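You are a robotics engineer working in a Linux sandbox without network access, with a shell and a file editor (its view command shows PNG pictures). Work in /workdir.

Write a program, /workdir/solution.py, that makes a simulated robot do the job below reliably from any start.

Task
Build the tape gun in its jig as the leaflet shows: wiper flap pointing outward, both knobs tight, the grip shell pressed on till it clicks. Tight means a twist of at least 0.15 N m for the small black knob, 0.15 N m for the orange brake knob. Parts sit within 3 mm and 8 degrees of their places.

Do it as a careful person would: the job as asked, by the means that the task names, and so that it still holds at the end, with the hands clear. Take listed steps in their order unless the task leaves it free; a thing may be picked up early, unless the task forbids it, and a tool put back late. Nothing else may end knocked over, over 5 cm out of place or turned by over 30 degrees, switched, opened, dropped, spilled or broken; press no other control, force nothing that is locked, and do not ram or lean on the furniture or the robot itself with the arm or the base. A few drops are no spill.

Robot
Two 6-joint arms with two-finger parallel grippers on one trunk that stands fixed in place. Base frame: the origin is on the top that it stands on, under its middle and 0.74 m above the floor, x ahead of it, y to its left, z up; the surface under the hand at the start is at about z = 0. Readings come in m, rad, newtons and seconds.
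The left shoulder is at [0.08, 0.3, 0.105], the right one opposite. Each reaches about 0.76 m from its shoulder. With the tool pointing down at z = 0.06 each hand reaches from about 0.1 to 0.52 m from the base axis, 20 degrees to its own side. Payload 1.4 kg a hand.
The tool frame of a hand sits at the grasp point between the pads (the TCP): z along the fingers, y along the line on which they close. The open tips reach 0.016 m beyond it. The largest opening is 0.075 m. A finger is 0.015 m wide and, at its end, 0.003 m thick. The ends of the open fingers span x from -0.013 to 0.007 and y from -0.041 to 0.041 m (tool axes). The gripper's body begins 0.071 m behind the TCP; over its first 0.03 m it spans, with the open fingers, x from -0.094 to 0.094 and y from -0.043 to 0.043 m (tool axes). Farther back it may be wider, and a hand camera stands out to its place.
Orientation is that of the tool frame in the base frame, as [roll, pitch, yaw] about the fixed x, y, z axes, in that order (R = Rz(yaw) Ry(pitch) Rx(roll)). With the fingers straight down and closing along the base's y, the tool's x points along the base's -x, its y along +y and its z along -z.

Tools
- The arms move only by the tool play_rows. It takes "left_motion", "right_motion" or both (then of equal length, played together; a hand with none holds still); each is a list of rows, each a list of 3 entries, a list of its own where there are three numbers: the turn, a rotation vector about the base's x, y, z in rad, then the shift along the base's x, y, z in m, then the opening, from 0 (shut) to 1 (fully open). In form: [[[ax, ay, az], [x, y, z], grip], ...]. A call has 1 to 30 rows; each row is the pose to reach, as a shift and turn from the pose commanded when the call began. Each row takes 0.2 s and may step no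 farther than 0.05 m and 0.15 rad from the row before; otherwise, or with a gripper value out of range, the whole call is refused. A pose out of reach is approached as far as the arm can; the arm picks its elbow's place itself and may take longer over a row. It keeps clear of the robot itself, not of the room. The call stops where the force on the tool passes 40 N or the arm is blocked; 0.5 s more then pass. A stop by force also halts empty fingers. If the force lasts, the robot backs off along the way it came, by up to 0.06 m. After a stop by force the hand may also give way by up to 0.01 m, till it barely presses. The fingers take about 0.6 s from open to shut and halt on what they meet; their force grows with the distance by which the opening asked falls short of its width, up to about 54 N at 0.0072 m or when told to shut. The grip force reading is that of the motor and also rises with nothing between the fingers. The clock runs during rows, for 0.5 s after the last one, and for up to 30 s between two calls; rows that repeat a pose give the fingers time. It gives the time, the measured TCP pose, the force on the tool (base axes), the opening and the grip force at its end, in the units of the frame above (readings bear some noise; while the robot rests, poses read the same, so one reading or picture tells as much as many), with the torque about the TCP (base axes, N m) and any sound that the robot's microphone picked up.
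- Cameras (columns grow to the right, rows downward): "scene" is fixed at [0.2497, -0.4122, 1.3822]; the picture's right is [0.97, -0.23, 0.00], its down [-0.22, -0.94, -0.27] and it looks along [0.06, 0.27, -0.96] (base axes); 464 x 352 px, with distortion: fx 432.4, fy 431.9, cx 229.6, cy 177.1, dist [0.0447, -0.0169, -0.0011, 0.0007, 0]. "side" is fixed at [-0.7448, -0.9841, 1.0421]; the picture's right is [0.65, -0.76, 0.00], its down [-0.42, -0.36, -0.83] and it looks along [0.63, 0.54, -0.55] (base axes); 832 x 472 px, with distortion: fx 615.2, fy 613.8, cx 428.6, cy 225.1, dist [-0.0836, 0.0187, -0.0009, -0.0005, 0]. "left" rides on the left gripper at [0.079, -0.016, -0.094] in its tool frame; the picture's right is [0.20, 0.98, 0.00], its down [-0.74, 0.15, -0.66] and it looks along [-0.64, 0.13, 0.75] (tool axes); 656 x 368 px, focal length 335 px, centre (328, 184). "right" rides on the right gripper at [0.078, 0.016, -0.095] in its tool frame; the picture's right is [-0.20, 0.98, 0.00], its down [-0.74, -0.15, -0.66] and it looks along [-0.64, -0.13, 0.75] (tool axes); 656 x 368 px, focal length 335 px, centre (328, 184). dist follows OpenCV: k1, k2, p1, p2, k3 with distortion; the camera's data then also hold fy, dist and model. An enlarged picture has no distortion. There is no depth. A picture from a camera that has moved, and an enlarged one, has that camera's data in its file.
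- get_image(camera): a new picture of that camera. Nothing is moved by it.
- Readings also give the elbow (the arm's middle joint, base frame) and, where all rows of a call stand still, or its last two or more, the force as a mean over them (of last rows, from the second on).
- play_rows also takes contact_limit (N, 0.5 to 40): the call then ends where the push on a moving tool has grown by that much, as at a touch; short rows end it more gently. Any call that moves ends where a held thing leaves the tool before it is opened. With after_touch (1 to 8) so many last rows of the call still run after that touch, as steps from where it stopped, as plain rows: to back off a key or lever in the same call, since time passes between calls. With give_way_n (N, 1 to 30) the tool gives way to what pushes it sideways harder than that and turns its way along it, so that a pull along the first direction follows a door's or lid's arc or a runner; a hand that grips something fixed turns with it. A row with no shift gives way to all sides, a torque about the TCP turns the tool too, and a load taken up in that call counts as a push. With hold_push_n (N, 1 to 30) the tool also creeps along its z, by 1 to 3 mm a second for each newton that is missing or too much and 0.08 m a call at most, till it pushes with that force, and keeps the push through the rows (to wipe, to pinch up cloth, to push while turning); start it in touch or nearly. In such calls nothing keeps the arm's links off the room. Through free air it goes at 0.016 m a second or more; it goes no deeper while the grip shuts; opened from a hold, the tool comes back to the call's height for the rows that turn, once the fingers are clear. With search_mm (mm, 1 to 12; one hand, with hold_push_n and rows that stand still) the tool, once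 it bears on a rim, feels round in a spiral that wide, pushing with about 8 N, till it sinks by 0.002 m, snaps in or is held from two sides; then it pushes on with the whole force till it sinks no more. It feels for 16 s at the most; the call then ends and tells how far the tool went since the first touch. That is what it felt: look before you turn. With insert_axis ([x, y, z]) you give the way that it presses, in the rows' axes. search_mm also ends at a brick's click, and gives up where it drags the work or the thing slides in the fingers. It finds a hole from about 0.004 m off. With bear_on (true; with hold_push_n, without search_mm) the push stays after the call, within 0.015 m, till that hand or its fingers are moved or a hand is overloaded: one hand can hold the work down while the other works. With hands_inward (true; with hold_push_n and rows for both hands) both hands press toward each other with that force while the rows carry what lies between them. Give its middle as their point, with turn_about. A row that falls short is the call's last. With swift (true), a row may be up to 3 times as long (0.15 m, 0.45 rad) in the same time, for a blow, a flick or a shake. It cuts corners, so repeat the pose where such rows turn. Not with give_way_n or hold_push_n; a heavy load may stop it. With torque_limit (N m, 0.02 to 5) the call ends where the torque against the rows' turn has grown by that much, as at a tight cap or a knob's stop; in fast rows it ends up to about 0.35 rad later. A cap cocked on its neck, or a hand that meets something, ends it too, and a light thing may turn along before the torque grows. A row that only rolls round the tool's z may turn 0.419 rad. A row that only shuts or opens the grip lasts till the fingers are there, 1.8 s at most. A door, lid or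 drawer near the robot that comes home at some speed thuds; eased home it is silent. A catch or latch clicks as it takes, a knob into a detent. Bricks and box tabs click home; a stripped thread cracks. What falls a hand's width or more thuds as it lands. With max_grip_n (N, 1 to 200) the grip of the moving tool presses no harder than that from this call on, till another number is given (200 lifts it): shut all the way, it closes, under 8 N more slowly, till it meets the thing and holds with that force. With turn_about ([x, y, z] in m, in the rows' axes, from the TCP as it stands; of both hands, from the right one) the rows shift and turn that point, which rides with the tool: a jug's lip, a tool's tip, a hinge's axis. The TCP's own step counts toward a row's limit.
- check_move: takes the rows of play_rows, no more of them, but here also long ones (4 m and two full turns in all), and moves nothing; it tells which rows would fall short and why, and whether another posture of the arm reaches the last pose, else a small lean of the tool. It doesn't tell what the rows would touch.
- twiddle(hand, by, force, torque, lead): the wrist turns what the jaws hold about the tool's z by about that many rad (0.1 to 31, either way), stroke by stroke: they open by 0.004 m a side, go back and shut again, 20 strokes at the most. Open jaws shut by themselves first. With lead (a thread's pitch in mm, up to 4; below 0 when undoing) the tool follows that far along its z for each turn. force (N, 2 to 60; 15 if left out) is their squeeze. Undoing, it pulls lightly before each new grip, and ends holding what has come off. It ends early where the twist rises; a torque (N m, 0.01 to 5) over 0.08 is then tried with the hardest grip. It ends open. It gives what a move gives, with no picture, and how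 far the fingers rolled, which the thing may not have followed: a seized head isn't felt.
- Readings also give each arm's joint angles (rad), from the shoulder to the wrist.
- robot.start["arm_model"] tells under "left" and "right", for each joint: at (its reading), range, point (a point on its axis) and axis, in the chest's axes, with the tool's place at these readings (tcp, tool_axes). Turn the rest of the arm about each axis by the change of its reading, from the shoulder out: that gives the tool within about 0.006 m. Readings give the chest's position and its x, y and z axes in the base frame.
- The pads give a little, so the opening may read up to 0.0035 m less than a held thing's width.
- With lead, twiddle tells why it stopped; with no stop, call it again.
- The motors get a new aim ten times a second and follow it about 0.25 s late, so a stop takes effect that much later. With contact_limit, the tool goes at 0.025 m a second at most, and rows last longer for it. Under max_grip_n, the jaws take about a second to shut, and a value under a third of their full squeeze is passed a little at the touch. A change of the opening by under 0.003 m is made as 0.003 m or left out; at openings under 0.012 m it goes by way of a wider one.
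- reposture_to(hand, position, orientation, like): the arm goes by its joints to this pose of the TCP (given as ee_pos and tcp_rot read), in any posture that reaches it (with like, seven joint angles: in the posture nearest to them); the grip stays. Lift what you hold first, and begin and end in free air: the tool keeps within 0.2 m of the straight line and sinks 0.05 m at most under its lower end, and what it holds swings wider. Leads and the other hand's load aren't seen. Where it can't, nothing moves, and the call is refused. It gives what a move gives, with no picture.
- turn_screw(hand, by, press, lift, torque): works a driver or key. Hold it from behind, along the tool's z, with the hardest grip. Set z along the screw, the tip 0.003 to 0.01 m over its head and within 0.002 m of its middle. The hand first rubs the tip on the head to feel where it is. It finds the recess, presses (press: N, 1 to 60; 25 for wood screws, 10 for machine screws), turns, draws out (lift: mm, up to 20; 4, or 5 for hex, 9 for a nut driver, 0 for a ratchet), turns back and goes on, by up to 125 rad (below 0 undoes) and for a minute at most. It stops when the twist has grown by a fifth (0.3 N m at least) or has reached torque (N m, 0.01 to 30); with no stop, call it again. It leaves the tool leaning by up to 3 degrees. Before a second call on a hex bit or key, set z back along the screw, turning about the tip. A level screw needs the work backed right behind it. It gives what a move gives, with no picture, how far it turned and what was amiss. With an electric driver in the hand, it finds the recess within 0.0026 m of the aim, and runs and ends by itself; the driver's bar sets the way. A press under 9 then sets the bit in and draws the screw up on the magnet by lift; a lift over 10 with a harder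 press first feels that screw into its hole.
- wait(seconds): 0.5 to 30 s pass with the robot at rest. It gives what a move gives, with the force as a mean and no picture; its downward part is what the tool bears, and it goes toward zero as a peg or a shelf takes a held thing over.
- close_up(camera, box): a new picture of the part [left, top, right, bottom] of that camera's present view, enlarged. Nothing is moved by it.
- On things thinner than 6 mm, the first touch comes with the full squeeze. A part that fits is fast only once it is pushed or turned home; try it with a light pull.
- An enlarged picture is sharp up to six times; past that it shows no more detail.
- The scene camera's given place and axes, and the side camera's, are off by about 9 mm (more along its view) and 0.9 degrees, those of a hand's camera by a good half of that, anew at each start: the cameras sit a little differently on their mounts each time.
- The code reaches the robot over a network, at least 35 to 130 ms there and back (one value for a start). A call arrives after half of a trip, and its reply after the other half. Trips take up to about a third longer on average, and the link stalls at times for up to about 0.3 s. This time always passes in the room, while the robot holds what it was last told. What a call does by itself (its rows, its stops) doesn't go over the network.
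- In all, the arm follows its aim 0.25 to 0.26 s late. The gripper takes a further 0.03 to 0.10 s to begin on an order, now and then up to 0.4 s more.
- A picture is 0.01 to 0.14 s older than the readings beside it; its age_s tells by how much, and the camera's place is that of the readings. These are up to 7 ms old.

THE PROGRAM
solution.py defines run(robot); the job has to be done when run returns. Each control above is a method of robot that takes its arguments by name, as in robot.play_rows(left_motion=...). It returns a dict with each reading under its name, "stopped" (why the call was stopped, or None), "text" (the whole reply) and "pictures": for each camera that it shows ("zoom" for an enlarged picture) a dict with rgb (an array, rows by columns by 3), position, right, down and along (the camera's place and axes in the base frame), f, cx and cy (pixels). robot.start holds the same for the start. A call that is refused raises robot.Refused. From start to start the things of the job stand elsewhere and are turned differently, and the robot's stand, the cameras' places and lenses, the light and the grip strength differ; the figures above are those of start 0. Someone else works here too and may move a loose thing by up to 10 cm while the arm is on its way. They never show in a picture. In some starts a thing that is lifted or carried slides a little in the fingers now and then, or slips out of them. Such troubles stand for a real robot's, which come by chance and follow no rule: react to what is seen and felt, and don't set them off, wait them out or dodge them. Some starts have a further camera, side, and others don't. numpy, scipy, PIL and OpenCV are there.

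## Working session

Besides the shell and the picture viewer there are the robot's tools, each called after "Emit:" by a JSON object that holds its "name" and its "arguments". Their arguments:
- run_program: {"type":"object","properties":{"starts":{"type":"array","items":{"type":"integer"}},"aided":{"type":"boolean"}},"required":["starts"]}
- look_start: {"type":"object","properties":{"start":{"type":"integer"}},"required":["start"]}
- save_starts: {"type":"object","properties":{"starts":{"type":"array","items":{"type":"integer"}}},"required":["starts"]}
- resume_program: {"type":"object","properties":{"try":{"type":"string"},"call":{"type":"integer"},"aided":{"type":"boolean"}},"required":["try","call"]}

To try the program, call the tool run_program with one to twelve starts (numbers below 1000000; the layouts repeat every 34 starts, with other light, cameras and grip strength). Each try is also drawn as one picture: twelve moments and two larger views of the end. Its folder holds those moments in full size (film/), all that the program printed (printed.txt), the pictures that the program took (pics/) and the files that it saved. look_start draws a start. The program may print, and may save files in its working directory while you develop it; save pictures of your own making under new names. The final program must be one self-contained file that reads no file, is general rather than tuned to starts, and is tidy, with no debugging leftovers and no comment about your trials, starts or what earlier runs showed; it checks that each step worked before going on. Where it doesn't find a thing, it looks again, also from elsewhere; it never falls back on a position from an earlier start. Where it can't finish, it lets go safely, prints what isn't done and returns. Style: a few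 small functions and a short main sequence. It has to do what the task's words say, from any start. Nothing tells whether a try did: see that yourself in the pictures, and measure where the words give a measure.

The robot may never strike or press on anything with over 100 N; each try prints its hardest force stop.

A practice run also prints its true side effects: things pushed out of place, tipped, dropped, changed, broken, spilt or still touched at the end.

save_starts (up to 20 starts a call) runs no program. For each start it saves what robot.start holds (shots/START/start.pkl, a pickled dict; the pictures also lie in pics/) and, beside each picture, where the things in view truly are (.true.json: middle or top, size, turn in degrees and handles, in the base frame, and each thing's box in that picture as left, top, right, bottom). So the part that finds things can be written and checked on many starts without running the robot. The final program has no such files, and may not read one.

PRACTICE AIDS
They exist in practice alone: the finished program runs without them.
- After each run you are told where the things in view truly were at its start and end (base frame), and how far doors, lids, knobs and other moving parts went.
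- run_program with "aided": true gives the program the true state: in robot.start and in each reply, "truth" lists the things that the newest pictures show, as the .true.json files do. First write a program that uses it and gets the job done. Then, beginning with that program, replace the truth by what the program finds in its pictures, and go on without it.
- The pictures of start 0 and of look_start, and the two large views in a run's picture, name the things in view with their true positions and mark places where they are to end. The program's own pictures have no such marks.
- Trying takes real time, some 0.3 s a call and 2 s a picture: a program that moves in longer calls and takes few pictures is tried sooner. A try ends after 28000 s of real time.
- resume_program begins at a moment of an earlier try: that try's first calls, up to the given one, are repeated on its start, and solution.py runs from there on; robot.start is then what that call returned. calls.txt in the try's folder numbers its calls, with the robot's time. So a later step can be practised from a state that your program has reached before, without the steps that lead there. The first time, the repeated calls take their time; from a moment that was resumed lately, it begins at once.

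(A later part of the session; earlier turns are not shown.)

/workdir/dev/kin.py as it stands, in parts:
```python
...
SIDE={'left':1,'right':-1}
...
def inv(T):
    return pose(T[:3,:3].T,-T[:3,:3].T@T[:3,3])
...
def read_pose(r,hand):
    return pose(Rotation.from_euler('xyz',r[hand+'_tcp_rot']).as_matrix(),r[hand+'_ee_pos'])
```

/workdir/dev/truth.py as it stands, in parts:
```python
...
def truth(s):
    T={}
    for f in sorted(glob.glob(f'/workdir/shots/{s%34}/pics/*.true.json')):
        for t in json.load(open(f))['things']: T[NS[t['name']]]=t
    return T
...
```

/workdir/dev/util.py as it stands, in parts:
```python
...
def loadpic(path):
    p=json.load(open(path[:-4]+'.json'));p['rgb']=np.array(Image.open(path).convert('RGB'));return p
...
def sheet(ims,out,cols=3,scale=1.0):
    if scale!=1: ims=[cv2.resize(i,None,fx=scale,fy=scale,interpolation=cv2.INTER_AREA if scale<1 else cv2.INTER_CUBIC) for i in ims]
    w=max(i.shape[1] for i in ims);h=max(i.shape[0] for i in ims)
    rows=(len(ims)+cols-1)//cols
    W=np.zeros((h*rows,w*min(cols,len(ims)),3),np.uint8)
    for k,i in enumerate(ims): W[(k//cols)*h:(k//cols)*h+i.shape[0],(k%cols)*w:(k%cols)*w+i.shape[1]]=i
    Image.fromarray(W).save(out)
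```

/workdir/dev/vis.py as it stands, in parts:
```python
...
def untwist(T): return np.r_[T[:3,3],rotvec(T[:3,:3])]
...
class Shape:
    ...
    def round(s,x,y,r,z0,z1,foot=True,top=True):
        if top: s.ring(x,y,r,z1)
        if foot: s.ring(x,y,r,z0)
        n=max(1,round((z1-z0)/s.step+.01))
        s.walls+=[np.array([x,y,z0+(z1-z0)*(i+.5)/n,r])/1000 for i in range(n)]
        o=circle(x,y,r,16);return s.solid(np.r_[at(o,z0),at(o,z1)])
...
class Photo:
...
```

```bash
cd /workdir; cat dev/vis.py; cat dev/jigmodel.py; cat dev/util.py dev/logger.py dev/truth.py
```

```text
import cv2
import numpy as np
from scipy.spatial import ConvexHull
from kin import *

def apply(T,P): return P@T[:3,:3].T+T[:3,3]
def twist(x): return pose(rot(x[3:]),x[:3])
def untwist(T): return np.r_[T[:3,3],rotvec(T[:3,:3])]
def circle(x,y,r,n=24):
    a=np.arange(n)*2*np.pi/n
    return np.c_[x+r*np.cos(a),y+r*np.sin(a)]
def rect(x0,x1,y0,y1): return np.array([[x0,y0],[x1,y0],[x1,y1],[x0,y1]],float)
def at(outline,z): return np.c_[outline,np.full(len(outline),z)]

class Shape:
    """Convex solids and the edges by which they are recognised. Built in mm, used in m."""
    def __init__(s,step=3.):
        s.step=step;s.P=[];s.D=[];s.walls=[];s.solids=[];s.planes=None
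    def line(s,a,b):
        a,b=np.array(a,float),np.array(b,float);L=np.linalg.norm(b-a);n=max(1,round(L/s.step+.01))
        s.P+=list((a+np.outer((np.arange(n)+.5)/n,b-a))/1000);s.D+=[(b-a)/L]*n;return s
    def loop(s,outline,z):
        V=at(outline,z)
        for a,b in zip(V,np.roll(V,-1,0)): s.line(a,b)
        return s
    def ring(s,x,y,r,z):
        n=max(10,round(2*np.pi*r/s.step));u=circle(0,0,1,n)
        s.P+=list(at(u*r+(x,y),z)/1000);s.D+=list(at(u@[[0,1],[-1,0]],0));return s
    def solid(s,V):
        s.solids.append(np.array(V,float)/1000);return s
    def prism(s,outline,z0,z1,foot=True):
        s.loop(outline,z1).solid(np.r_[at(outline,z0),at(outline,z1)])
        if foot: s.loop(outline,z0)
        for x,y in outline: s.line((x,y,z0),(x,y,z1))
        return s
    def round(s,x,y,r,z0,z1,foot=True,top=True):
        if top: s.ring(x,y,r,z1)
        if foot: s.ring(x,y,r,z0)
        n=max(1,round((z1-z0)/s.step+.01))
        s.walls+=[np.array([x,y,z0+(z1-z0)*(i+.5)/n,r])/1000 for i in range(n)]
        o=circle(x,y,r,16);return s.solid(np.r_[at(o,z0),at(o,z1)])
    def edges(s,eye):
        P,D=np.array(s.P).reshape(-1,3),np.array(s.D).reshape(-1,3)
        if not s.walls: return P,D
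        W=np.array(s.walls);v=eye[:2]-W[:,:2];d=np.maximum(np.linalg.norm(v,axis=1),1e-9)
        a,b=np.arctan2(v[:,1],v[:,0]),np.arccos(np.minimum(W[:,3]/d,1))
        S=[W[:,:3]+W[:,3:]*np.c_[np.cos(t),np.sin(t),0*t] for t in (a+b,a-b)]
        return np.vstack([P,*S]),np.vstack([D,np.tile([0,0,1.],(2*len(W),1))])
    def hides(s,P,eye,grow=-.00025):
        if s.planes is None:
            s.planes=[np.unique(ConvexHull(V).equations.round(7),axis=0) for V in s.solids]
        out=np.zeros(len(P),bool)
        for E in s.planes:
            h=P@E[:,:3].T+E[:,3]-grow;e=E[:,:3]@eye+E[:,3]-grow
            with np.errstate(divide='ignore',invalid='ignore'): t=h/(h-e)
            enter=np.where(h>0,np.where(e>0,2,t),0).max(1);leave=np.where((h<=0)&(e>0),t,1).min(1)
            out|=enter<leave
        return out

class Photo:
    def __init__(s,pic):
        s.rgb=pic['rgb'];s.f=pic['f'];s.c=np.array([pic['cx'],pic['cy']])-.5
        U,_,V=np.linalg.svd(np.array([pic['right'],pic['down'],pic['along']]).T)
        s.T=pose(U@V,pic['position']);s.size=np.array(s.rgb.shape[1::-1])
        img=cv2.GaussianBlur((s.rgb/np.float32(255))**.75*255,(0,0),.7)
        gx,gy=(cv2.Scharr(img,cv2.CV_32F,*d)/32 for d in ((1,0),(0,1)))
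        s.grad=np.dstack([(gx*gx-gy*gy).mean(2),(2*gx*gy).mean(2)])
        s.blocked=None
    def project(s,Q): return Q[...,:2]/np.maximum(Q[...,2:],1e-3)*s.f+s.c
    def strength(s,uv,n):
        g=cv2.remap(s.grad,uv.astype(np.float32),None,cv2.INTER_LINEAR)
        return np.sqrt(np.maximum(0,g[...,0]*(n[:,:1]**2-n[:,1:]**2)+g[...,1]*2*n[:,:1]*n[:,1:]))
    def visible(s,shape,T,others=()):
        eye=inv(T)[:3,3];P,D=shape.edges(eye);Q=apply(T,P);uv=s.project(Q)
        ok=(Q[:,2]>.02)&(uv>2).all(1)&(uv<s.size-3).all(1)
        ok[ok]=~shape.hides(P[ok],eye)
        for o,To,grow in others:
            ok[ok]=~o.hides(apply(inv(To),Q[ok]),inv(To)[:3,3],grow)
        if s.blocked is not None:
            i=uv[ok].round().astype(int);ok[ok]=s.blocked[i[:,1],i[:,0]]==0
        t=s.project(Q+1e-4*D@T[:3,:3].T)-uv
        n=t[:,::-1]*(1,-1)/np.maximum(np.linalg.norm(t,axis=1,keepdims=True),1e-9)
        return ok,P,uv,n
    def match(s,uv,n,reach):
        k=np.arange(-np.ceil(reach)-1,np.ceil(reach)+1.1,.5)
        g=s.strength(uv[:,None]+k[:,None]*n[:,None],n)
        a,b,c=g[:,:-4],g[:,2:-2],g[:,4:]
        peak=(b>=g[:,1:-3])&(b>g[:,3:-1])
        w=peak*b*b/(b*b+16)
        i=(w*np.sqrt(b)*np.exp(-(k[2:-2]/reach)**2*1.5)).argmax(1);j=np.arange(len(uv))
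        a,b,c=a[j,i],b[j,i],c[j,i]
        return k[2:-2][i]+np.clip((a-c)/np.minimum(2*(a-2*b+c),-1e-6),-.6,.6),w[j,i]
    def jacobian(s,T,P,n):
        Q=apply(T,P)
        g=np.c_[n,-(n*Q[:,:2]).sum(1)/Q[:,2]]*s.f/Q[:,2:]@T[:3,:3]
        return np.c_[g,np.cross(P,g)]

def shift_search(photo,shape,T,span,others=()):
    """Slides the outline over the picture; gives the best shift in pixels and its score."""
    ok,P,uv,n=photo.visible(shape,T,others)
    if ok.sum()<8: return np.zeros(2),0
    uv,n=uv[ok].round().astype(int),n[ok]
    bins=np.round(np.arctan2(n[:,1],n[:,0])/np.pi*8).astype(int)%8
    total=np.zeros((2*span+1,)*2,np.float32)
    for b in np.unique(bins):
        e=np.maximum(0,photo.grad@np.float32([np.cos(b*np.pi/4),np.sin(b*np.pi/4)]))
        e=e/(e+60)
        if photo.blocked is not None: e[photo.blocked>0]=.15
        e=np.pad(cv2.GaussianBlur(e,(0,0),1.5),span,constant_values=.15)
        for u,v in uv[bins==b]: total+=e[v:v+2*span+1,u:u+2*span+1]
    v,u=np.unravel_index(total.argmax(),total.shape)
    return np.array([u-span,v-span]),total.max()/len(uv)

def fit(photos,shape,T,sigma,reaches=(6,4,3,2,2),others=(),prior=None):
    """Refines the pose T (in the camera) of the shape. Gives pose, information matrix and share of edges found."""
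    prior=T if prior is None else prior
    W=np.diag(1/np.array(sigma)**2.)
    for reach in reaches:
        rows=[]
        for ph in photos:
            ok,P,uv,n=ph.visible(shape,T,others)
            if ok.any(): rows.append((ph.jacobian(T,P[ok],n[ok]),*ph.match(uv[ok],n[ok],reach)))
        if not rows: return T,W,0,0
        J,d,w=(np.concatenate(c) for c in zip(*rows))
        e=untwist(inv(T)@prior);x=np.zeros(6)
        for k in (.6,.45,.3,.3):
            r=d-J@x;u=w/(1+(r/(k*reach))**2)**2/max(1,reach/2)**2
            H=J.T*u@J
            x=np.linalg.solve(H+W,J.T*u@d+W@e)
        T=T@twist(x)
    return T,H,float((w*(abs(d-J@x)<1)).mean()),len(d)

def draw(photo,shape,T,others=(),img=None,k=2):
    img=cv2.resize(photo.rgb,None,fx=k,fy=k,interpolation=cv2.INTER_CUBIC) if img is None else img
    ok,P,uv,n=photo.visible(shape,T,others)
    if ok.any():
        d,w=photo.match(uv[ok],n[ok],2)
        for p,a,b in zip(uv[ok],d,w):
            cv2.circle(img,tuple((((p+.5)*k-.5)*16).round().astype(int).tolist()),16,(0,255,0) if b>.4 and abs(a)<1 else (255,0,255),-1,cv2.LINE_AA,4)
    return img
from vis import *
G0=dict(bx0=-94,bx1=94,by0=-114,by1=117,bz=11.5,pz=15,
 px1=74,py1=100,py0=12,a0=85,a1=38.5,a2=56,a3=-60,a4=25,a5=87,a6=-63,a7=57,
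 sx=40.5,sy=65,sr=4,sz=92,sz0=82, tx=-25,ty=79,tr=6,tz=65.5,tr2=3,tz2=83,
 qx=-57.5,qy=79.3,qr=3,qz=59,ax=-53,ay=37,ar=4,az=65.5,ar2=2.4,az2=73,gx=-19,gy=25.3,
 p0x=78.2,p0y=61.7,p1x=5.5,p1y=104.9,p2x=-38.9,p2y=104.6,p3x=.8,p3y=6.7,p4x=-43.9,p4y=6.3,p5x=-78.8,p5y=57.3,p6x=-78.8,p6y=35.4,pr=4.5,pr2=3.6,pt=19,
 w0=-84,w1=85,w2=-105,w3=109,wr=3.8,wz=12.3,
 hx0=20.5,hx1=51,hy0=-99,hz0=22,hz1=35,cx0=12,cx1=58,cy0=4,cy1=16,cz=52,kx=36,k1=-18,k2=-78,kz=40,kr=3)
def jig(g,step=3.,handle=True):
    class A: pass
    a=A();a.__dict__.update(g)
    s=Shape(step*1.5)
    s.loop(rect(a.bx0,a.bx1,a.by0,a.by1),a.bz).solid(np.r_[at(rect(a.bx0,a.bx1,a.by0,a.by1),0),at(rect(a.bx0,a.bx1,a.by0,a.by1),a.bz)])
    s.step=step
    o=np.array([(a.px1,a.a0),(a.px1,a.a1),(a.a2,a.py0),(a.a3,a.py0),(-a.px1,a.a4),(-a.px1,a.a5),(a.a6,a.py1),(a.a7,a.py1)])
    s.loop(o,a.pz).solid(np.r_[at(o,a.bz),at(o,a.pz)])
    s.round(a.sx,a.sy,a.sr,a.pz,a.sz,top=False)
    s.round(a.tx,a.ty,a.tr,a.pz,a.tz).round(a.tx,a.ty,a.tr2,a.tz,a.tz2,top=False,foot=False)
    s.ring(a.sx,a.sy,g.get('str',2.6),94).ring(a.tx,a.ty,g.get('ttr',1.8),g.get('ttz',85))
    s.prism(rect(a.qx-a.qr,a.qx+a.qr,a.qy-a.qr,a.qy+a.qr),a.pz,a.qz)
    for x,y in ((a.ax,a.ay),(a.gx,a.gy)):
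        s.round(x,y,a.ar,a.pz,a.az).round(x,y,a.ar2,a.az,a.az2,top=False,foot=False)
    for i in range(7):
        x,y=g[f'p{i}x'],g[f'p{i}y'];o=circle(x,y,a.pr,16)
        s.ring(x,y,a.pr,a.pt-1).solid(np.r_[at(o,a.bz),at(o,a.pt-1)])
    for x in (a.w0,a.w1):
        for y in (a.w2,a.w3): s.ring(x,y,a.wr,a.wz)
    if handle:
        s.prism(rect(a.hx0,a.hx1,a.hy0,a.cy0),a.hz0,a.hz1).prism(rect(a.cx0,a.cx1,a.cy0,a.cy1),a.bz,a.cz)
        for y in (a.k1,a.k2): s.round(a.kx,y,a.kr,a.hz1,a.kz)
    else:
        s.solid(np.r_[at(rect(a.hx0-8,a.hx1+8,a.hy0-1,a.cy0),0),at(rect(a.hx0-1,a.hx1+1,a.hy0-1,a.cy0),a.hz1+1)])
        s.solid(np.r_[at(rect(a.cx0-1,a.cx1+1,a.cy0-1,a.cy1+1),0),at(rect(a.cx0-1,a.cx1+1,a.cy0-1,a.cy1+1),a.cz+1)])
    return s
import json,glob,os,sys,pickle
import numpy as np,cv2
from PIL import Image
np.set_printoptions(precision=4,suppress=True,linewidth=170)
def loadpic(path):
    p=json.load(open(path[:-4]+'.json'));p['rgb']=np.array(Image.open(path).convert('RGB'));return p
def loadlog(run):
    log=[json.loads(l) for l in open(run+'/log.jsonl')]
    fs=sorted((f for f in glob.glob(run+'/pics/*.png') if not os.path.basename(f).startswith('000')),key=lambda f:int(os.path.basename(f).split('_')[0]))
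    for e,f in zip([e for e in log if e['call'] in('get_image','close_up')],fs): e['file']=f
    return log
def backproject(p,uv,z):
    d=np.array(p['along'])+np.array(p['right'])*(uv[0]-p['cx'])/p['f']+np.array(p['down'])*(uv[1]-p['cy'])/p['f']
    o=np.array(p['position']);return o+d*(z-o[2])/d[2]
def sheet(ims,out,cols=3,scale=1.0):
    if scale!=1: ims=[cv2.resize(i,None,fx=scale,fy=scale,interpolation=cv2.INTER_AREA if scale<1 else cv2.INTER_CUBIC) for i in ims]
    w=max(i.shape[1] for i in ims);h=max(i.shape[0] for i in ims)
    rows=(len(ims)+cols-1)//cols
    W=np.zeros((h*rows,w*min(cols,len(ims)),3),np.uint8)
    for k,i in enumerate(ims): W[(k//cols)*h:(k//cols)*h+i.shape[0],(k%cols)*w:(k%cols)*w+i.shape[1]]=i
    Image.fromarray(W).save(out)
import json as _json
class Logged:
    """Development wrapper: logs every call and its readings."""
    def __init__(s,robot):
        s.r=robot;s.n=0;s.start=robot.start;s.Refused=robot.Refused;s.f=open('log.jsonl','w');s.w('start',{},robot.start)
    def w(s,name,kw,r):
        d={k:v for k,v in r.items() if k not in('pictures','arm_model')}
        s.f.write(_json.dumps({'n':s.n,'call':name,'kw':kw,'r':d},default=lambda o:o.tolist() if hasattr(o,'tolist') else str(o))+'\n');s.f.flush()
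    def __getattr__(s,name):
        def f(**kw):
            s.n+=1
            r=getattr(s.r,name)(**kw);s.w(name,kw,r);return r
        return f
import json,glob,numpy as np
NS={"tape gun frame":'frame',"pressure roller":'proller',"guide roller":'groller',"tape wiper":'wiper',"roller cover":'cover',"small black knob":'bknob',"tape hub":'hub',"small tape roll":'roll',"retaining disc":'disc',"orange brake knob":'oknob',"grip shell":'shell',"tape gun leaflet":'leaflet'}
def truth(s):
    T={}
    for f in sorted(glob.glob(f'/workdir/shots/{s%34}/pics/*.true.json')):
        for t in json.load(open(f))['things']: T[NS[t['name']]]=t
    return T
if __name__=='__main__':
  for s in range(34):
    T=truth(s)
    out=[]
    for n in list(NS.values())[:-1]:
        if n not in T: out.append('-');continue
        c=np.array(T[n]['centre'][:2])
        l=np.linalg.norm(c-[.06,.3]);r=np.linalg.norm(c-[.06,-.3])
        out.append(f"{n[:4]} {l*100:2.0f}/{r*100:2.0f}")
    print(f'{s:2d}',' '.join(out),[(n,t['tilt']) for n,t in T.items() if t['tilt']], T['cover']['centre'][2])
```

```bash
cd /workdir; cat dev/partfit.py dev/bundle.py dev/kincal.py dev/fingerfit.py; cat dev/exp4.py
```

```text
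import sys;sys.path.insert(0,'dev')
from util import *
from bundle import *
from truth import truth
from kincal import D,torques
from scipy.optimize import least_squares
MN={'left':twist(np.array([.078,-.016,-.095,-.5995,-.4875,1.304])),'right':twist(np.array([.078,.016,-.0958,-.5155,-.6326,1.6897]))}
def model(hand,x,q): return twist(x[12:18])@fk(hand,q+x[6:12]+np.array([0,.001,.005,.005,0,0])*torques(hand,q))@MN[hand]@twist(x[:6])
def cal(run,hand):
    L=D[run,hand];qs=[ik(hand,l['C']@inv(MN[hand])) for l in L]
    return least_squares(lambda x:np.r_[np.ravel([untwist(inv(l['true'])@model(hand,x,q))*[1e3,1e3,1e3,200,200,200] for l,q in zip(L,qs)]),x*10],np.zeros(18)).x
def lobes(r0,r1,n=36):
    a=np.arange(n)*2*np.pi/n;r=(r0+r1)/2+(r1-r0)/2*np.cos(6*a);return np.c_[r*np.cos(a),r*np.sin(a)]
class A:
    def __init__(s,g): s.__dict__.update(g)
def roller(g):
    a=A(g);return Shape(1.).round(0,0,a.r,a.z0,a.h).ring(0,0,a.hr,a.hz)
def wiper(g):
    a=A(g);s=Shape(1.)
    s.prism(rect(-a.w,a.w,-a.w2,a.w2),0,a.h).loop(rect(-a.q,a.q,-a.q,a.q),a.h)
    return s.prism(np.array([(-a.w,a.y0),(-a.l,a.y1),(-a.l,a.y1+a.t),(-a.w,a.y0+a.t)]),a.f0,a.f1)
def cover(g):
    a=A(g);return Shape(1.).prism(rect(-a.x,a.x,-a.y,a.y),0,a.h).ring(a.tx,a.ty,a.tr,a.h).ring(a.gx,a.gy,a.gr,a.h).ring(a.ax,a.ay,a.gr,a.h)
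def hub(g):
    a=A(g);return Shape(1.).round(0,0,a.R,0,a.t).round(0,0,a.r,a.t,a.h,foot=False).ring(0,0,a.hr,a.hz)
def roll(g):
    a=A(g);return Shape(1.).round(0,0,a.r,a.z0,a.h).ring(0,0,a.hr,a.hz).ring(0,0,a.cr,a.hz)
def disc(g):
    a=A(g);return Shape(1.).round(0,0,a.R,a.z0,a.t).round(0,0,a.r,a.t,a.h,foot=False).ring(0,0,a.hr,a.hz)
def knob(g):
    a=A(g);s=Shape(1.).loop(lobes(a.r0,a.r1),a.z0).loop(lobes(a.r0,a.r1),a.z1).ring(0,0,a.cr,a.h).ring(0,0,a.hr,a.hz)
    o=lobes(a.r0,a.r1)*.93
    return s.solid(np.r_[at(o,a.z0),at(o,a.z1)])
def shell(g):
    a=A(g);s=Shape(1.).prism(rect(-a.x,a.x,-a.y,a.y),a.z0,a.z1)
    for i in range(7): s.loop(rect(-a.sx,a.sx,a.o+(i-3)*a.p-a.sw,a.o+(i-3)*a.p+a.sw),a.h)
    return s
P={'proller':(roller,dict(r=15,h=49.7,z0=.3,hr=4.3,hz=49.2),'h z0'),'groller':(roller,dict(r=7.5,h=49.7,z0=.3,hr=4.3,hz=49.2),'h z0'),
'wiper':(wiper,dict(w=8,w2=8,h=50,q=3.5,l=36,y0=-2,y1=-3,t=2,f0=0,f1=50),'h'),
'cover':(cover,dict(x=28,y=38,h=8,tx=12,ty=28,tr=3.5,gx=18,gy=-26,gr=2.8,ax=-16,ay=-14),'y'),
'hub':(hub,dict(R=27,t=3,r=18,h=51,hr=4.3,hz=51),'R'),'roll':(roll,dict(r=29,z0=.3,h=47,hr=19,hz=48,cr=21),'r z0'),
'disc':(disc,dict(R=26,z0=.3,t=3,r=10,h=12.5,hr=4,hz=12.5),'R z0'),
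'bknob':(knob,dict(r0=10.5,r1=11.5,z0=5,z1=15,h=16,cr=6,hr=3,hz=15),'r1 h'),'oknob':(knob,dict(r0=13,r1=14.5,z0=5,z1=15,h=16,cr=7.5,hr=4,hz=15),'r1 h'),
'shell':(shell,dict(x=14.3,y=49.3,z0=1,z1=15,h=16,sx=10,sw=2,p=12,o=0),'h y')}
ORIG={'wiper':(14,0)}
if __name__=='__main__':
  X={h:cal('runs/006_start10',h) for h in SIDE};pickle.dump(X,open('dev/cal10.pkl','wb'))
  Tr=truth(10);log=loadlog('runs/007_start10');Z=[e['file'] for e in log if e['call']=='close_up'][7:]
  names=['proller','groller','wiper','cover','hub','roll','disc','bknob','oknob','shell'];ims=[]
  for i,n in enumerate(names):
    make,g,fixed=P[n];t=Tr[n];hand='left' if t['centre'][1]>0 else 'right';views=[]
    for f in Z[2*i:2*i+2]:
        ph=Photo(loadpic(f));C=model(hand,X[hand],ik(hand,ph.T@inv(MN[hand])));best=None
        for yaw in np.arange(0,360,180 if 'knob' not in n else 10):
          for tl in ((-10,10) if n=='cover' else (0,)):
            W=pose(rot([0,0,np.radians(t['yaw']+yaw)]),t['centre'])@pose(rot([np.radians(tl),0,0]))@pose(p=(*np.array(ORIG.get(n,(0,0)))/1000,-t['size'][2]/2))
            T0=inv(C)@W;S=make(g);d,sc=shift_search(ph,S,T0,40);T=pose(rot([-d[1]/ph.f,d[0]/ph.f,0]))@T0
            T,H,q,m=fit([ph],S,T,[.002]*3+[.01,.01,.05],(10,8,6,4,3,3))
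            if best is None or q>best[0]: best=(q,T,T0,yaw,tl)
        views.append(dict(photos=[ph],T=best[1],prior=best[2],sigma=[.002,.002,.001,.003,.003,.05] if n!='cover' else [.003]*3+[.03]*3,k=1.5))
    g,sd=bundle(make,g,views,fixed=fixed.split(),reaches=(8,6,5,4,3,3,2,2),gs=1,verbose=False)
    print(n,best[3:],', '.join(f'{k}={v:.2f}' for k,v in g.items()),[untwist(inv(v['prior'])@v['T'])*1000//.1/10 for v in views])
    ims+=[draw(v['photos'][0],make(g),v['T'],k=1)[::-1,::-1][:,100:556] for v in views]
  sheet(ims,'view/b.png',5,.85)
from vis import *
def bundle(make,g,views,fixed=(),reaches=(4,3,3,2,2,2),gs=3.,verbose=True):
    """views: list of dicts(photos,T,others,[prior,sigma])"""
    g=dict(g);keys=[k for k in g if k not in fixed]
    for reach in reaches:
        S=make(g);Ss=[make({**g,k:g[k]+1e-3}) for k in keys]
        for s in [S]+Ss: s.P=np.array(s.P);s.D=np.array(s.D)
        A=np.eye(len(keys))/gs**2;b=np.zeros(len(keys));per=[];qs=[]
        for v in views:
            T=v['T'];eye=inv(T)[:3,3];P0=S.edges(eye)[0]
            dP=np.array([(s.edges(eye)[0]-P0)/1e-3 for s in Ss])
            Js=[];Gs=[];ds=[];ws=[]
            for ph in v['photos']:
                ok,P,uv,n=ph.visible(S,T,v.get('others',()))
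                if not ok.any(): continue
                rr=reach*v.get('k',1)
                J=ph.jacobian(T,P[ok],n[ok]);d,w=ph.match(uv[ok],n[ok],rr)
                Js.append(J);Gs.append(np.einsum('knc,nc->nk',dP[:,ok],J[:,:3]));ds.append(d);ws.append(w/(1+(d/(.4*rr))**2)**2)
            J,Gm,d,w=map(np.concatenate,(Js,Gs,ds,ws))
            qs.append(np.mean((abs(d)<1)*(w>.1)))
            W=np.diag(1/np.array(v.get('sigma',[.01]*3+[.05]*3))**2);e=untwist(inv(T)@v['prior']) if 'prior' in v else np.zeros(6)
            H=J.T*w@J+W;B=J.T*w@Gm;r=J.T*w@d+W@e
            A+=Gm.T*w@Gm-B.T@np.linalg.solve(H,B);b+=Gm.T*w@d-B.T@np.linalg.solve(H,r);per.append((H,B,r))
        x=np.linalg.solve(A,b)
        for k,dx in zip(keys,x): g[k]+=dx
        for v,(H,B,r) in zip(views,per): v['T']=v['T']@twist(np.linalg.solve(H,r-B@x))
        if verbose: print(reach,np.mean(qs).round(3),abs(x).max().round(3),keys[abs(x).argmax()])
    return g,dict(zip(keys,np.sqrt(np.diag(np.linalg.inv(A)))))
import sys;sys.path.insert(0,'dev')
from util import *
from vis import *
from scipy.optimize import least_squares
g,Ts=pickle.load(open('dev/jigfit2.pkl','rb'))
D={}
for run,c in (('runs/006_start10',(.294,-.034,0)),('runs/006_start1',(.344,.016,0))):
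    log=loadlog(run)
    for hand in SIDE:
        L=[]
        for e in log:
            if e['call']=='get_image' and e['kw']['camera']==hand:
                f=e['file'];k=log.index(e)-1;r=log[k]['r']
                p=json.load(open(f[:-4]+'.json'));U,_,V=np.linalg.svd(np.array([p['right'],p['down'],p['along']]).T);C=pose(U@V,p['position'])
                T=read_pose(r,hand)
                tgt=pose(Rotation.from_euler('xyz',log[k]['kw']['orientation']).as_matrix(),log[k]['kw']['position'])
                L.append(dict(q=canon(hand,r[hand+'_joint angles']),T=T,C=C,true=pose(p=c)@inv(Ts[f]),tgt=tgt))
        D[run,hand]=L
def torques(hand,q):
    E,L=fk(hand,q,True)
    coms=[(1,[.02,0,.24],1.2),(2,[.14,0,.42],.95),(3,[.28,0,.38],.45),(4,[.265,0,.33],.35),(5,[.26,0,.27],.6)]
    t=np.zeros(6)
    for i in range(1,6):
        o=apply(L[i],PTS[i]);a=L[i][:3,:3]@AX[i]
        t[i]=sum(a@np.cross(apply(L[j],np.array(c))-o,[0,0,-9.81*m]) for j,c,m in coms if j>=i)
    return t
if __name__=='__main__':
  for (run,hand),L in D.items():
    M=np.array([untwist(inv(l['T'])@l['C']) for l in L]);print(run,hand,'mount',M.mean(0),M.std(0))
    Mn=twist(M.mean(0))
    e=np.array([untwist(inv(l['tgt'])@l['T']) for l in L]);print(' reading-target',e.mean(0),e.std(0))
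    for l in L: l['q2']=ik(hand,l['C']@inv(Mn));l['tau']=torques(hand,l['q2'])
    print(' q2-q',np.std([l['q2']-l['q'] for l in L],0))
    for name in ('off','off+k','off+k+sign','off+k+sign+base'):
        def res(x):
            out=[]
            for l in L:
                dq=x[6:12].copy()
                if 'k' in name: dq+=x[12:18]*l['tau']
                if 'sign' in name: dq+=x[18:24]*np.tanh(l['tau']/.03)
                T=fk(hand,l['q2']+dq)@Mn@twist(x[:6])
                if 'base' in name: T=twist(x[24:30])@T
                out.append(untwist(inv(l['true'])@T)*[1e3,1e3,1e3,200,200,200])
            return np.r_[np.ravel(out),x*np.r_[[100]*3,[60]*3,[10]*24]]
        s=least_squares(res,np.zeros(30));r=s.fun[:-30].reshape(-1,6)
        print(' ',name,r.std(0).round(2),'mount',(s.x[:6]*[1e3,1e3,1e3,57.3,57.3,57.3]).round(1),'off',(s.x[6:12]*57.3).round(1),'k',(s.x[13:18]*57.3).round(2),'b',(s.x[19:24]*57.3).round(2),(s.x[24:]*[1e3,1e3,1e3,57.3,57.3,57.3]).round(1) if 'base' in name else '')
import sys;sys.path.insert(0,'dev')
from util import *
from bundle import *
MN={'left':twist(np.array([.078,-.016,-.095,-.5995,-.4875,1.304])),'right':twist(np.array([.078,.016,-.0958,-.5155,-.6326,1.6897]))}
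F0=dict(ax=5.5,ay=2.8,az=15.5,ex=5,ey=.3,ez=16,bx=4.5,by=8.3,bz=-9.4,cx=6,cy=17,cz=-40,fx=-3.3,fz=12.7,gx=-35,gz=-27)
def fingers(g,op=75):
    s=Shape(1.5)
    for k in (-1,1):
        V=[(g['cx'],g['cy'],g['cz']),(g['bx'],g['by'],g['bz']),(g['ax'],g['ay'],g['az']),(g['ex'],g['ey'],g['ez']),(g['fx'],0,g['fz']),(g['gx'],0,g['gz'])]
        V=[(x,k*(y+op/2),z) for x,y,z in V]
        for i,(a,b) in enumerate(zip(V,V[1:])):
            s.step=(3,1.5,.6,1.5,3)[i];s.line(a,b)
    return s
if __name__=='__main__':
    S=fingers(F0);views=[]
    for st in range(40):
        for h in SIDE:
            ph=Photo(loadpic(f'shots/{st}/pics/000_{h}.png'));T0=inv(MN[h]);best=None
            for dz in (-.015,-.01,-.005,0,.005,.01,.015):
                T=pose(p=(0,0,dz))@T0;d,sc=shift_search(ph,S,T,40)
                if best is None or sc>best[0]: best=(sc,pose(p=np.r_[d/ph.f*.12,0])@T)
            T,H,q,n=fit([ph],S,best[1],[.006]*3+[.007]*3,(8,6,4,3,3),prior=T0)
            views.append(dict(photos=[ph],T=T,prior=T0,sigma=[.005]*3+[.006]*3,q=q))
    print(np.array([v['q'] for v in views]).round(2))
    g,sd=bundle(fingers,F0,views,fixed=('cz','gz'),reaches=(4,3,3,3,2,2,2,2,2,2),gs=1.)
    print(', '.join(f'{k}={v:.2f}' for k,v in g.items()));print({k:round(v,2) for k,v in sd.items()})
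    for h in (0,1):
        e=np.array([untwist(inv(v['prior'])@v['T']) for v in views[h::2]]);print(e.mean(0)*1000,e.std(0)*1000)
    print(untwist(views[20]['prior']@inv(views[20]['T'])),untwist(views[21]['prior']@inv(views[21]['T'])),untwist(views[2]['prior']@inv(views[2]['T'])),untwist(views[3]['prior']@inv(views[3]['T'])),sep='\n')
    S=fingers(g)
    sheet([draw(v['photos'][0],S,v['T'],k=3)[200:800,400:1600] for v in views[:4]],'view/a.png',2,.8)
def rpy(T): return Rotation.from_matrix(T[:3,:3]).as_euler('xyz').tolist()
def run(robot):
    robot=Logged(robot)
    fc=np.array([t for t in robot.start['truth'] if 'frame' in t['name']][0]['centre']);fc[2]=0
    def go(hand,T): return robot.reposture_to(hand=hand,position=T[:3,3].tolist(),orientation=rpy(T))
    go('right',tool([.25,-.38,.17],-.4,.3))
    T=tool(fc+[-.04,.06,.12],-.8,.2)
    go('left',T);q0=ik('left',T);cur=[fk('left',q0)]
    def play(qs,tag):
        rows=[]
        for q in qs:
            E=fk('left',q);rows.append([rotvec(E[:3,:3]@cur[0][:3,:3].T).tolist(),(E[:3,3]-cur[0][:3,3]).tolist(),1])
        cur[0]=E
        robot.play_rows(left_motion=rows);robot.get_image(camera='left')
        robot.w('note',dict(tag=tag,dq=qs[-1]-q0),{})
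    robot.wait(seconds=.5);robot.get_image(camera='left');robot.w('note',dict(tag='first',dq=q0*0),{})
    for a in [4,8,12,16,20,24,20,16,12,8,4,0,-4,-8,-12,-16,-20,-24,-20,-16,-12,-8,-4,0,4,8,12]:
        play([q0+a/1000*np.array([1,1,-1,1,1,1])]*2,'tri')
    rng=np.random.default_rng(0)
    v=np.array([1,1,-1,1,-1,1.])
    for tag,amp,n,hold in (('d1',.02,28,1),('d2',.016,14,2),('d3',.016,10,3)):
        for i in range(8):
            q=q0+rng.normal(0,.006,6)
            play([q+v*amp*(1-k/(n-1))*(-1)**k for k in range(n) for _ in range(hold)],tag)
```

View /workdir/start0/pics/000_scene.png

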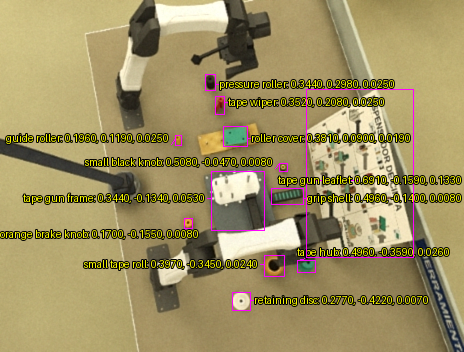

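View /workdir/view/b.png

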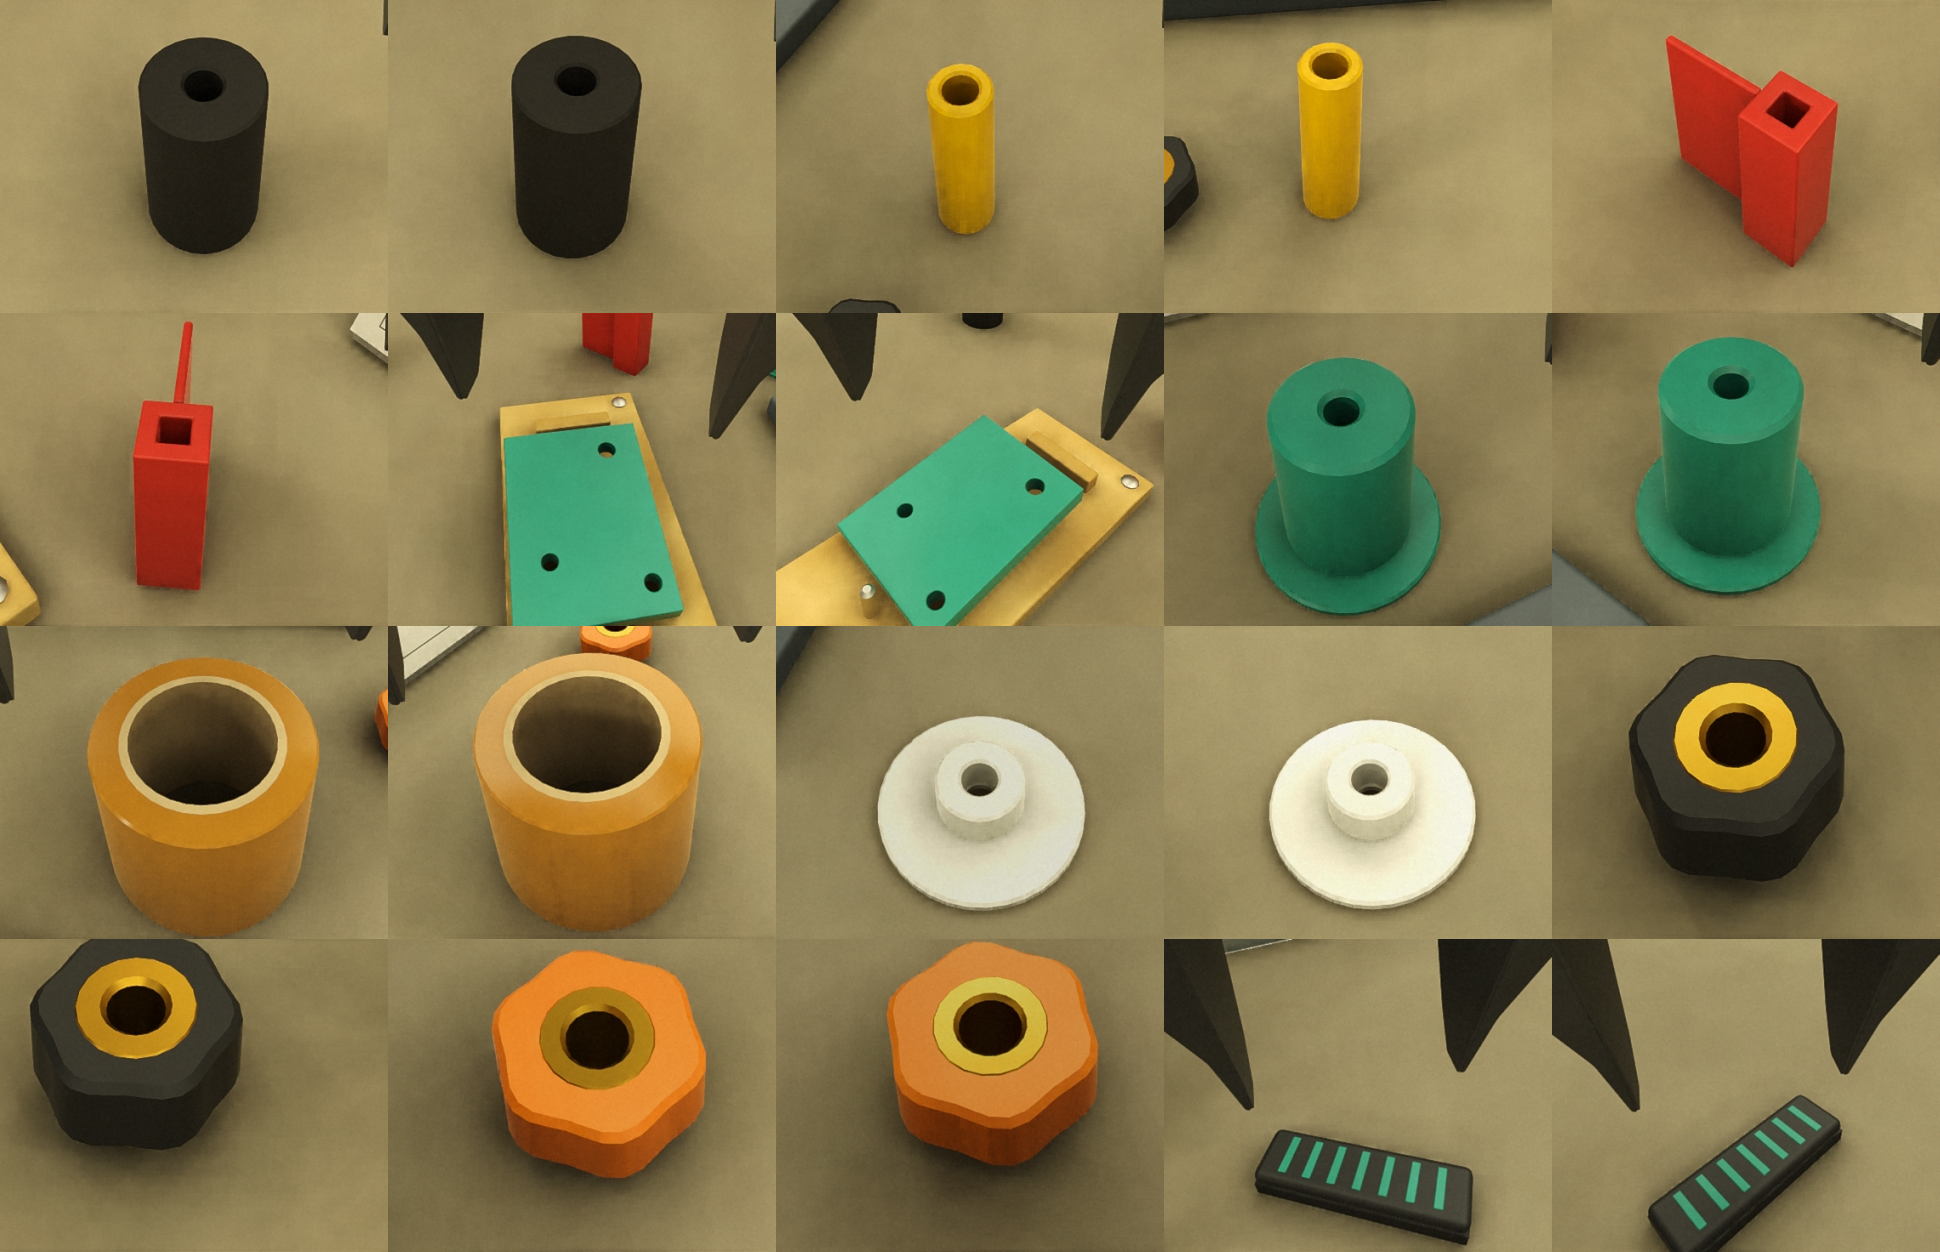

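View /workdir/view/scenes0.png

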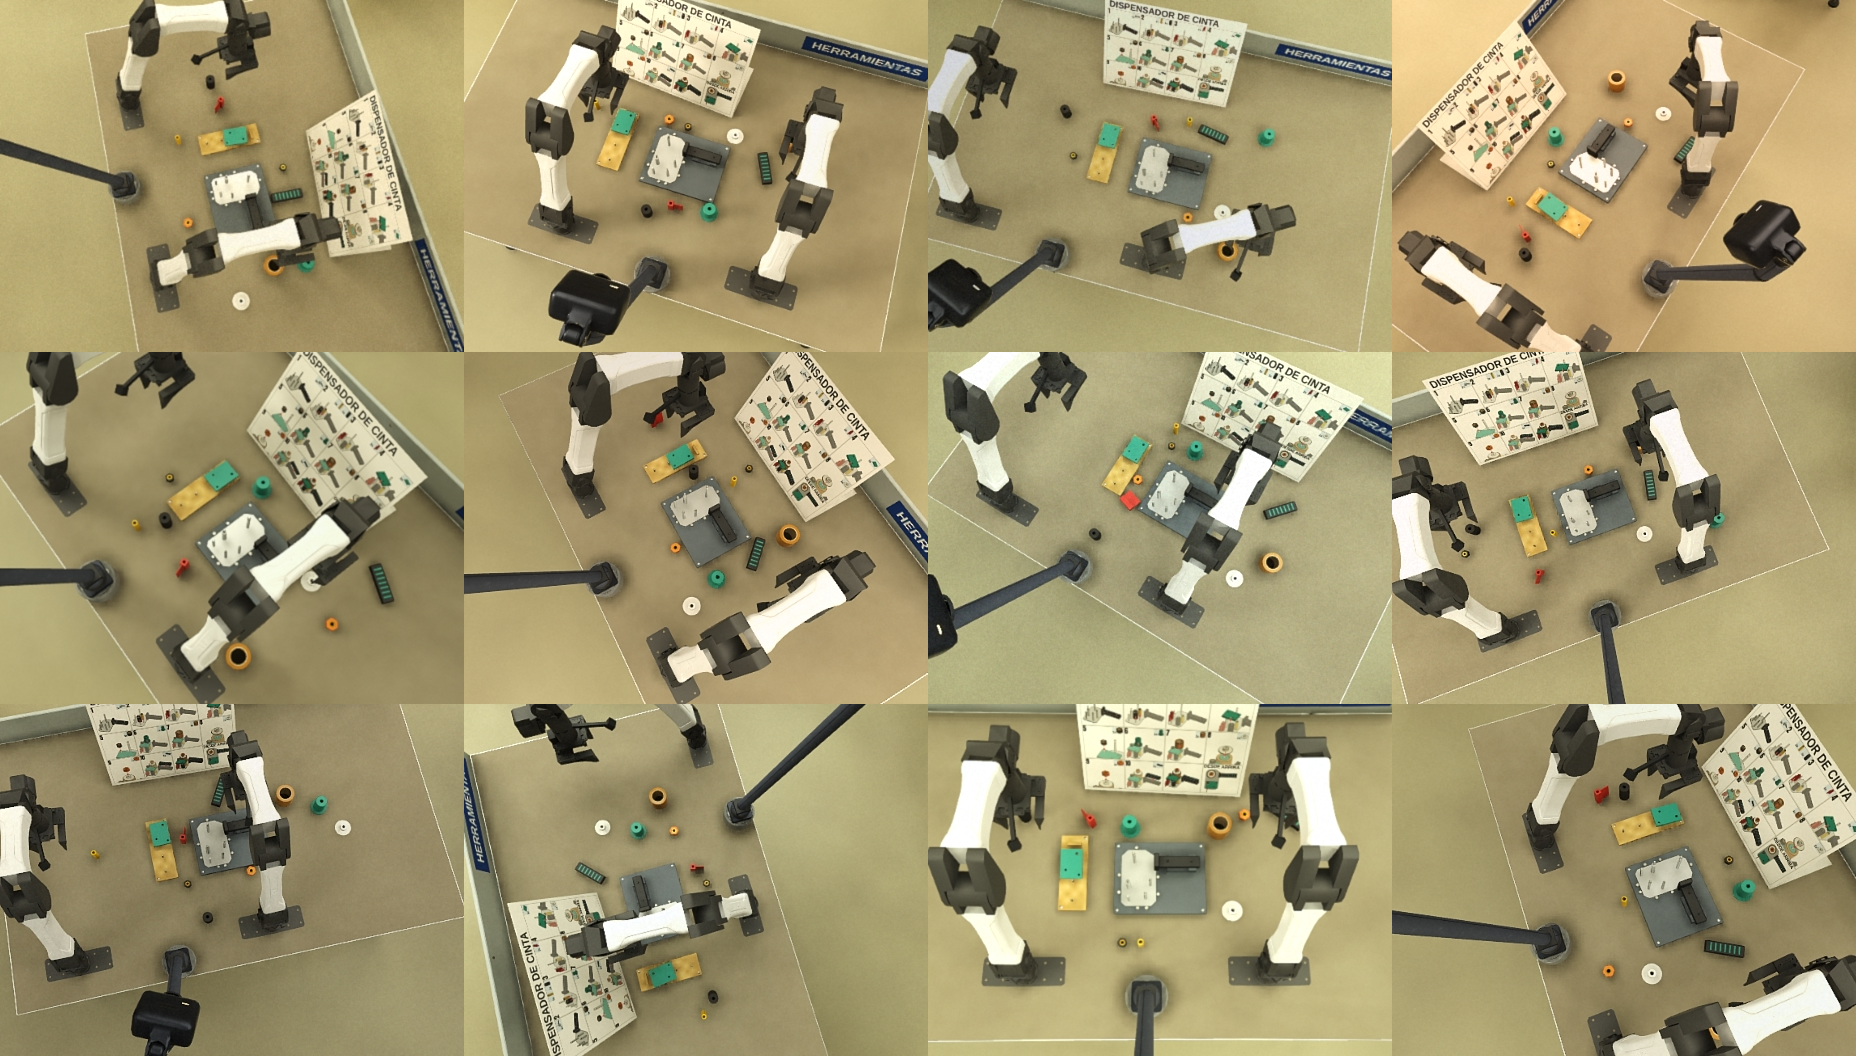

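```bash
cd /workdir; cat > dev/t.py <<'E'
import sys;sys.path.insert(0,'dev')
from util import *
from vis import *
from truth import truth
M={h:[] for h in SIDE};fs=[]
for s in range(40):
    r=pickle.load(open(f'shots/{s}/start.pkl','rb'))
    for h in SIDE:
        p=r['pictures'][h];M[h].append(untwist(inv(read_pose(r,h))@Photo(p).T));fs.append((p['f'],p['cx'],p['cy'],p['rgb'].shape[1],'dist' in p))
for h in SIDE: print(h,np.mean(M[h],0).round(5),np.std(M[h],0))
print(np.min(fs,0),np.max(fs,0))
T=truth(10)
for n,t in T.items(): print(n,t['size'],t['centre'],t['yaw'],{k:v for k,v in t.items() if k not in('name','size','centre','yaw','box','tilt')})
print([(s,truth(s)['leaflet']['yaw'],truth(s)['leaflet']['size'][:2]) for s in range(34) if 'leaflet' in truth(s)][:34:3])
print([truth(s)['leaflet']['yaw'] for s in range(34)])
print([(truth(s)['cover']['yaw'],truth(s)['cover']['tilt']) for s in range(34)])
print([tuple(((np.array(truth(s)['cover']['centre'])-truth(s)['frame']['centre'])[:2]*1000).round().astype(int).tolist()) for s in range(34)])
for s in (6,13,16): print(truth(s)['wiper'])
print(pickle.load(open('dev/jigfit2.pkl','rb'))[0])
E
python3 dev/t.py | sed 's/np.float64(\([-0-9]*\.[0-9]\{0,2\}\)[0-9]*)/\1/g'; ls runs/007_start10/pics | head -80 | tr '\n' ' '
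```

```text
left [ 0.0778 -0.0162 -0.0949 -0.5996 -0.4877  1.3037] [0.0005 0.0004 0.0004 0.0013 0.001  0.001 ]
right [ 0.0779  0.016  -0.0959 -0.5149 -0.6324  1.6898] [0.0006 0.0007 0.0002 0.0014 0.0012 0.0011]
[334.8 328.  184.  656.    0. ] [334.8 328.  184.  656.    0. ]
proller [0.03, 0.03, 0.05] [0.463, 0.324, 0.025] -163.0 {'foot_top_z': [0.0, 0.05]}
groller [0.015, 0.015, 0.05] [0.126, 0.015, 0.025] 43.0 {'foot_top_z': [0.0, 0.05]}
wiper [0.044, 0.016, 0.05] [0.453, 0.156, 0.025] -135.0 {'foot_top_z': [0.0, 0.05]}
cover [0.056, 0.076, 0.008] [0.329, 0.194, 0.019] -91.0 {'foot_top_z': [0.008, 0.03]}
hub [0.054, 0.054, 0.052] [0.432, 0.045, 0.026] 23.0 {'foot_top_z': [0.0, 0.052]}
roll [0.058, 0.058, 0.048] [0.429, -0.188, 0.024] -99.0 {'foot_top_z': [0.0, 0.048]}
disc [0.052, 0.052, 0.013] [0.21, -0.217, 0.007] 167.0 {'foot_top_z': [0.0, 0.013]}
bknob [0.023, 0.023, 0.016] [0.128, 0.061, 0.008] 51.0 {'foot_top_z': [0.0, 0.016]}
oknob [0.029, 0.029, 0.016] [0.467, -0.258, 0.008] -146.0 {'foot_top_z': [0.0, 0.016]}
shell [0.03, 0.1, 0.016] [0.467, -0.371, 0.008] 141.0 {'foot_top_z': [0.0, 0.016]}
frame [0.148, 0.2, 0.082] [0.294, -0.034, 0.053] 0.0 {'foot_top_z': [0.012, 0.094]}
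leaflet [0.42, 0.193, 0.265] [0.629, -0.045, 0.133] -93.0 {'foot_top_z': [0.0, 0.265]}
[(0, -96.0, [0.42, 0.193]), (5, -90.0, [0.42, 0.193]), (8, -92.0, [0.42, 0.193]), (11, -88.0, [0.42, 0.193]), (14, -95.0, [0.42, 0.193]), (17, -89.0, [0.42, 0.193]), (21, -84.0, [0.42, 0.193]), (24, -90.0, [0.42, 0.193]), (27, -78.0, [0.42, 0.193]), (30, -83.0, [0.42, 0.193])]
000_left.json 000_left.png 000_right.json 000_right.png 000_scene.json 000_scene.png 000_side.json 000_side.png 004_left.json 004_left.png 005_zoom.json 005_zoom.png 006_zoom.json 006_zoom.png 010_left.json 010_left.png 011_zoom.json 011_zoom.png 012_zoom.json 012_zoom.png 015_right.json 015_right.png 016_zoom.json 016_zoom.png 020_right.json 020_right.png 021_zoom.json 021_zoom.png 022_zoom.json 022_zoom.png 026_left.json 026_left.png 027_zoom.json 027_zoom.png 029_left.json 029_left.png 030_zoom.json 030_zoom.png 033_left.json 033_left.png 034_zoom.json 034_zoom.png 037_left.json 037_left.png 038_zoom.json 038_zoom.png 041_left.json 041_left.png 042_zoom.json 042_zoom.png 044_left.json 044_left.png 045_zoom.json 045_zoom.png 049_left.json 049_left.png 050_zoom.json 050_zoom.png 052_left.json 052_left.png 053_zoom.json 053_zoom.png 057_left.json 057_left.png 058_zoom.json 058_zoom.png 060_left.json 060_left.png 061_zoom.json 061_zoom.png 064_right.json 064_right.png 065_zoom.json 065_zoom.png 068_right.json 068_right.png 069_zoom.json 069_zoom.png 072_right.json 072_right.png Traceback (most recent call last):
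  File "/workdir/dev/t.py", line 15, in <module>
    print([truth(s)['leaflet']['yaw'] for s in range(34)])
           ~~~~~~~~^^^^^^^^^^^
KeyError: 'leaflet'
```

```bash
cd /workdir; cat > dev/t.py <<'E'
import sys;sys.path.insert(0,'dev')
from util import *
from vis import *
from truth import truth
print([int(truth(s).get('leaflet',{'yaw':999})['yaw']) for s in range(34)])
print([(int(truth(s)['cover']['yaw']),int(truth(s)['cover']['tilt'])) for s in range(34)])
print([tuple(((np.array(truth(s)['cover']['centre'])-truth(s)['frame']['centre'])[:2]*1000).round().astype(int).tolist()) for s in range(34)])
for s in (6,13,16): print(truth(s)['wiper'])
print(truth(10)['cover'])
print({k:round(float(v),2) for k,v in pickle.load(open('dev/jigfit2.pkl','rb'))[0].items()})
E
python3 dev/t.py; python3 - <<'E'
import sys;sys.path.insert(0,'/workdir/dev')
from util import *
ims=[loadpic(f'/workdir/shots/{s}/pics/000_side.png')['rgb'] for s in range(14) if os.path.exists(f'/workdir/shots/{s}/pics/000_side.png')][:3]
ims.append(cv2.resize(loadpic('/workdir/shots/12/pics/000_scene.png')['rgb'],None,fx=1.35,fy=1.35))
sheet(ims,'/workdir/view/a.png',2)
E
```

```text
[-96, -96, 999, 999, -94, -90, -88, -90, -92, -86, -93, -88, -128, -91, -95, -84, -101, -89, 999, -86, -92, -84, -91, -90, -90, -88, -87, -78, -88, -85, -83, -90, -83, 999]
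[(-98, 10), (-90, 0), (-90, 0), (-94, 10), (-91, 0), (-92, 10), (-90, 0), (-94, 0), (-89, 0), (-85, 10), (-91, 10), (-94, 0), (-135, 0), (-90, 0), (-87, 12), (-88, 0), (-83, 10), (-90, 0), (-90, 0), (-92, 0), (-90, 0), (-101, 9), (-94, 0), (-81, 10), (-95, 0), (-91, 11), (-89, 0), (-91, 0), (-90, 0), (-90, 0), (-88, 0), (-90, 0), (-93, 0), (-87, 0)]Traceback (most recent call last):
  File "/workdir/dev/t.py", line 7, in <module>
    print([tuple(((np.array(truth(s)['cover']['centre'])-truth(s)['frame']['centre'])[:2]*1000).round().astype(int).tolist()) for s in range(34)])
                                                         ~~~~~~~~^^^^^^^^^
KeyError: 'frame'
```

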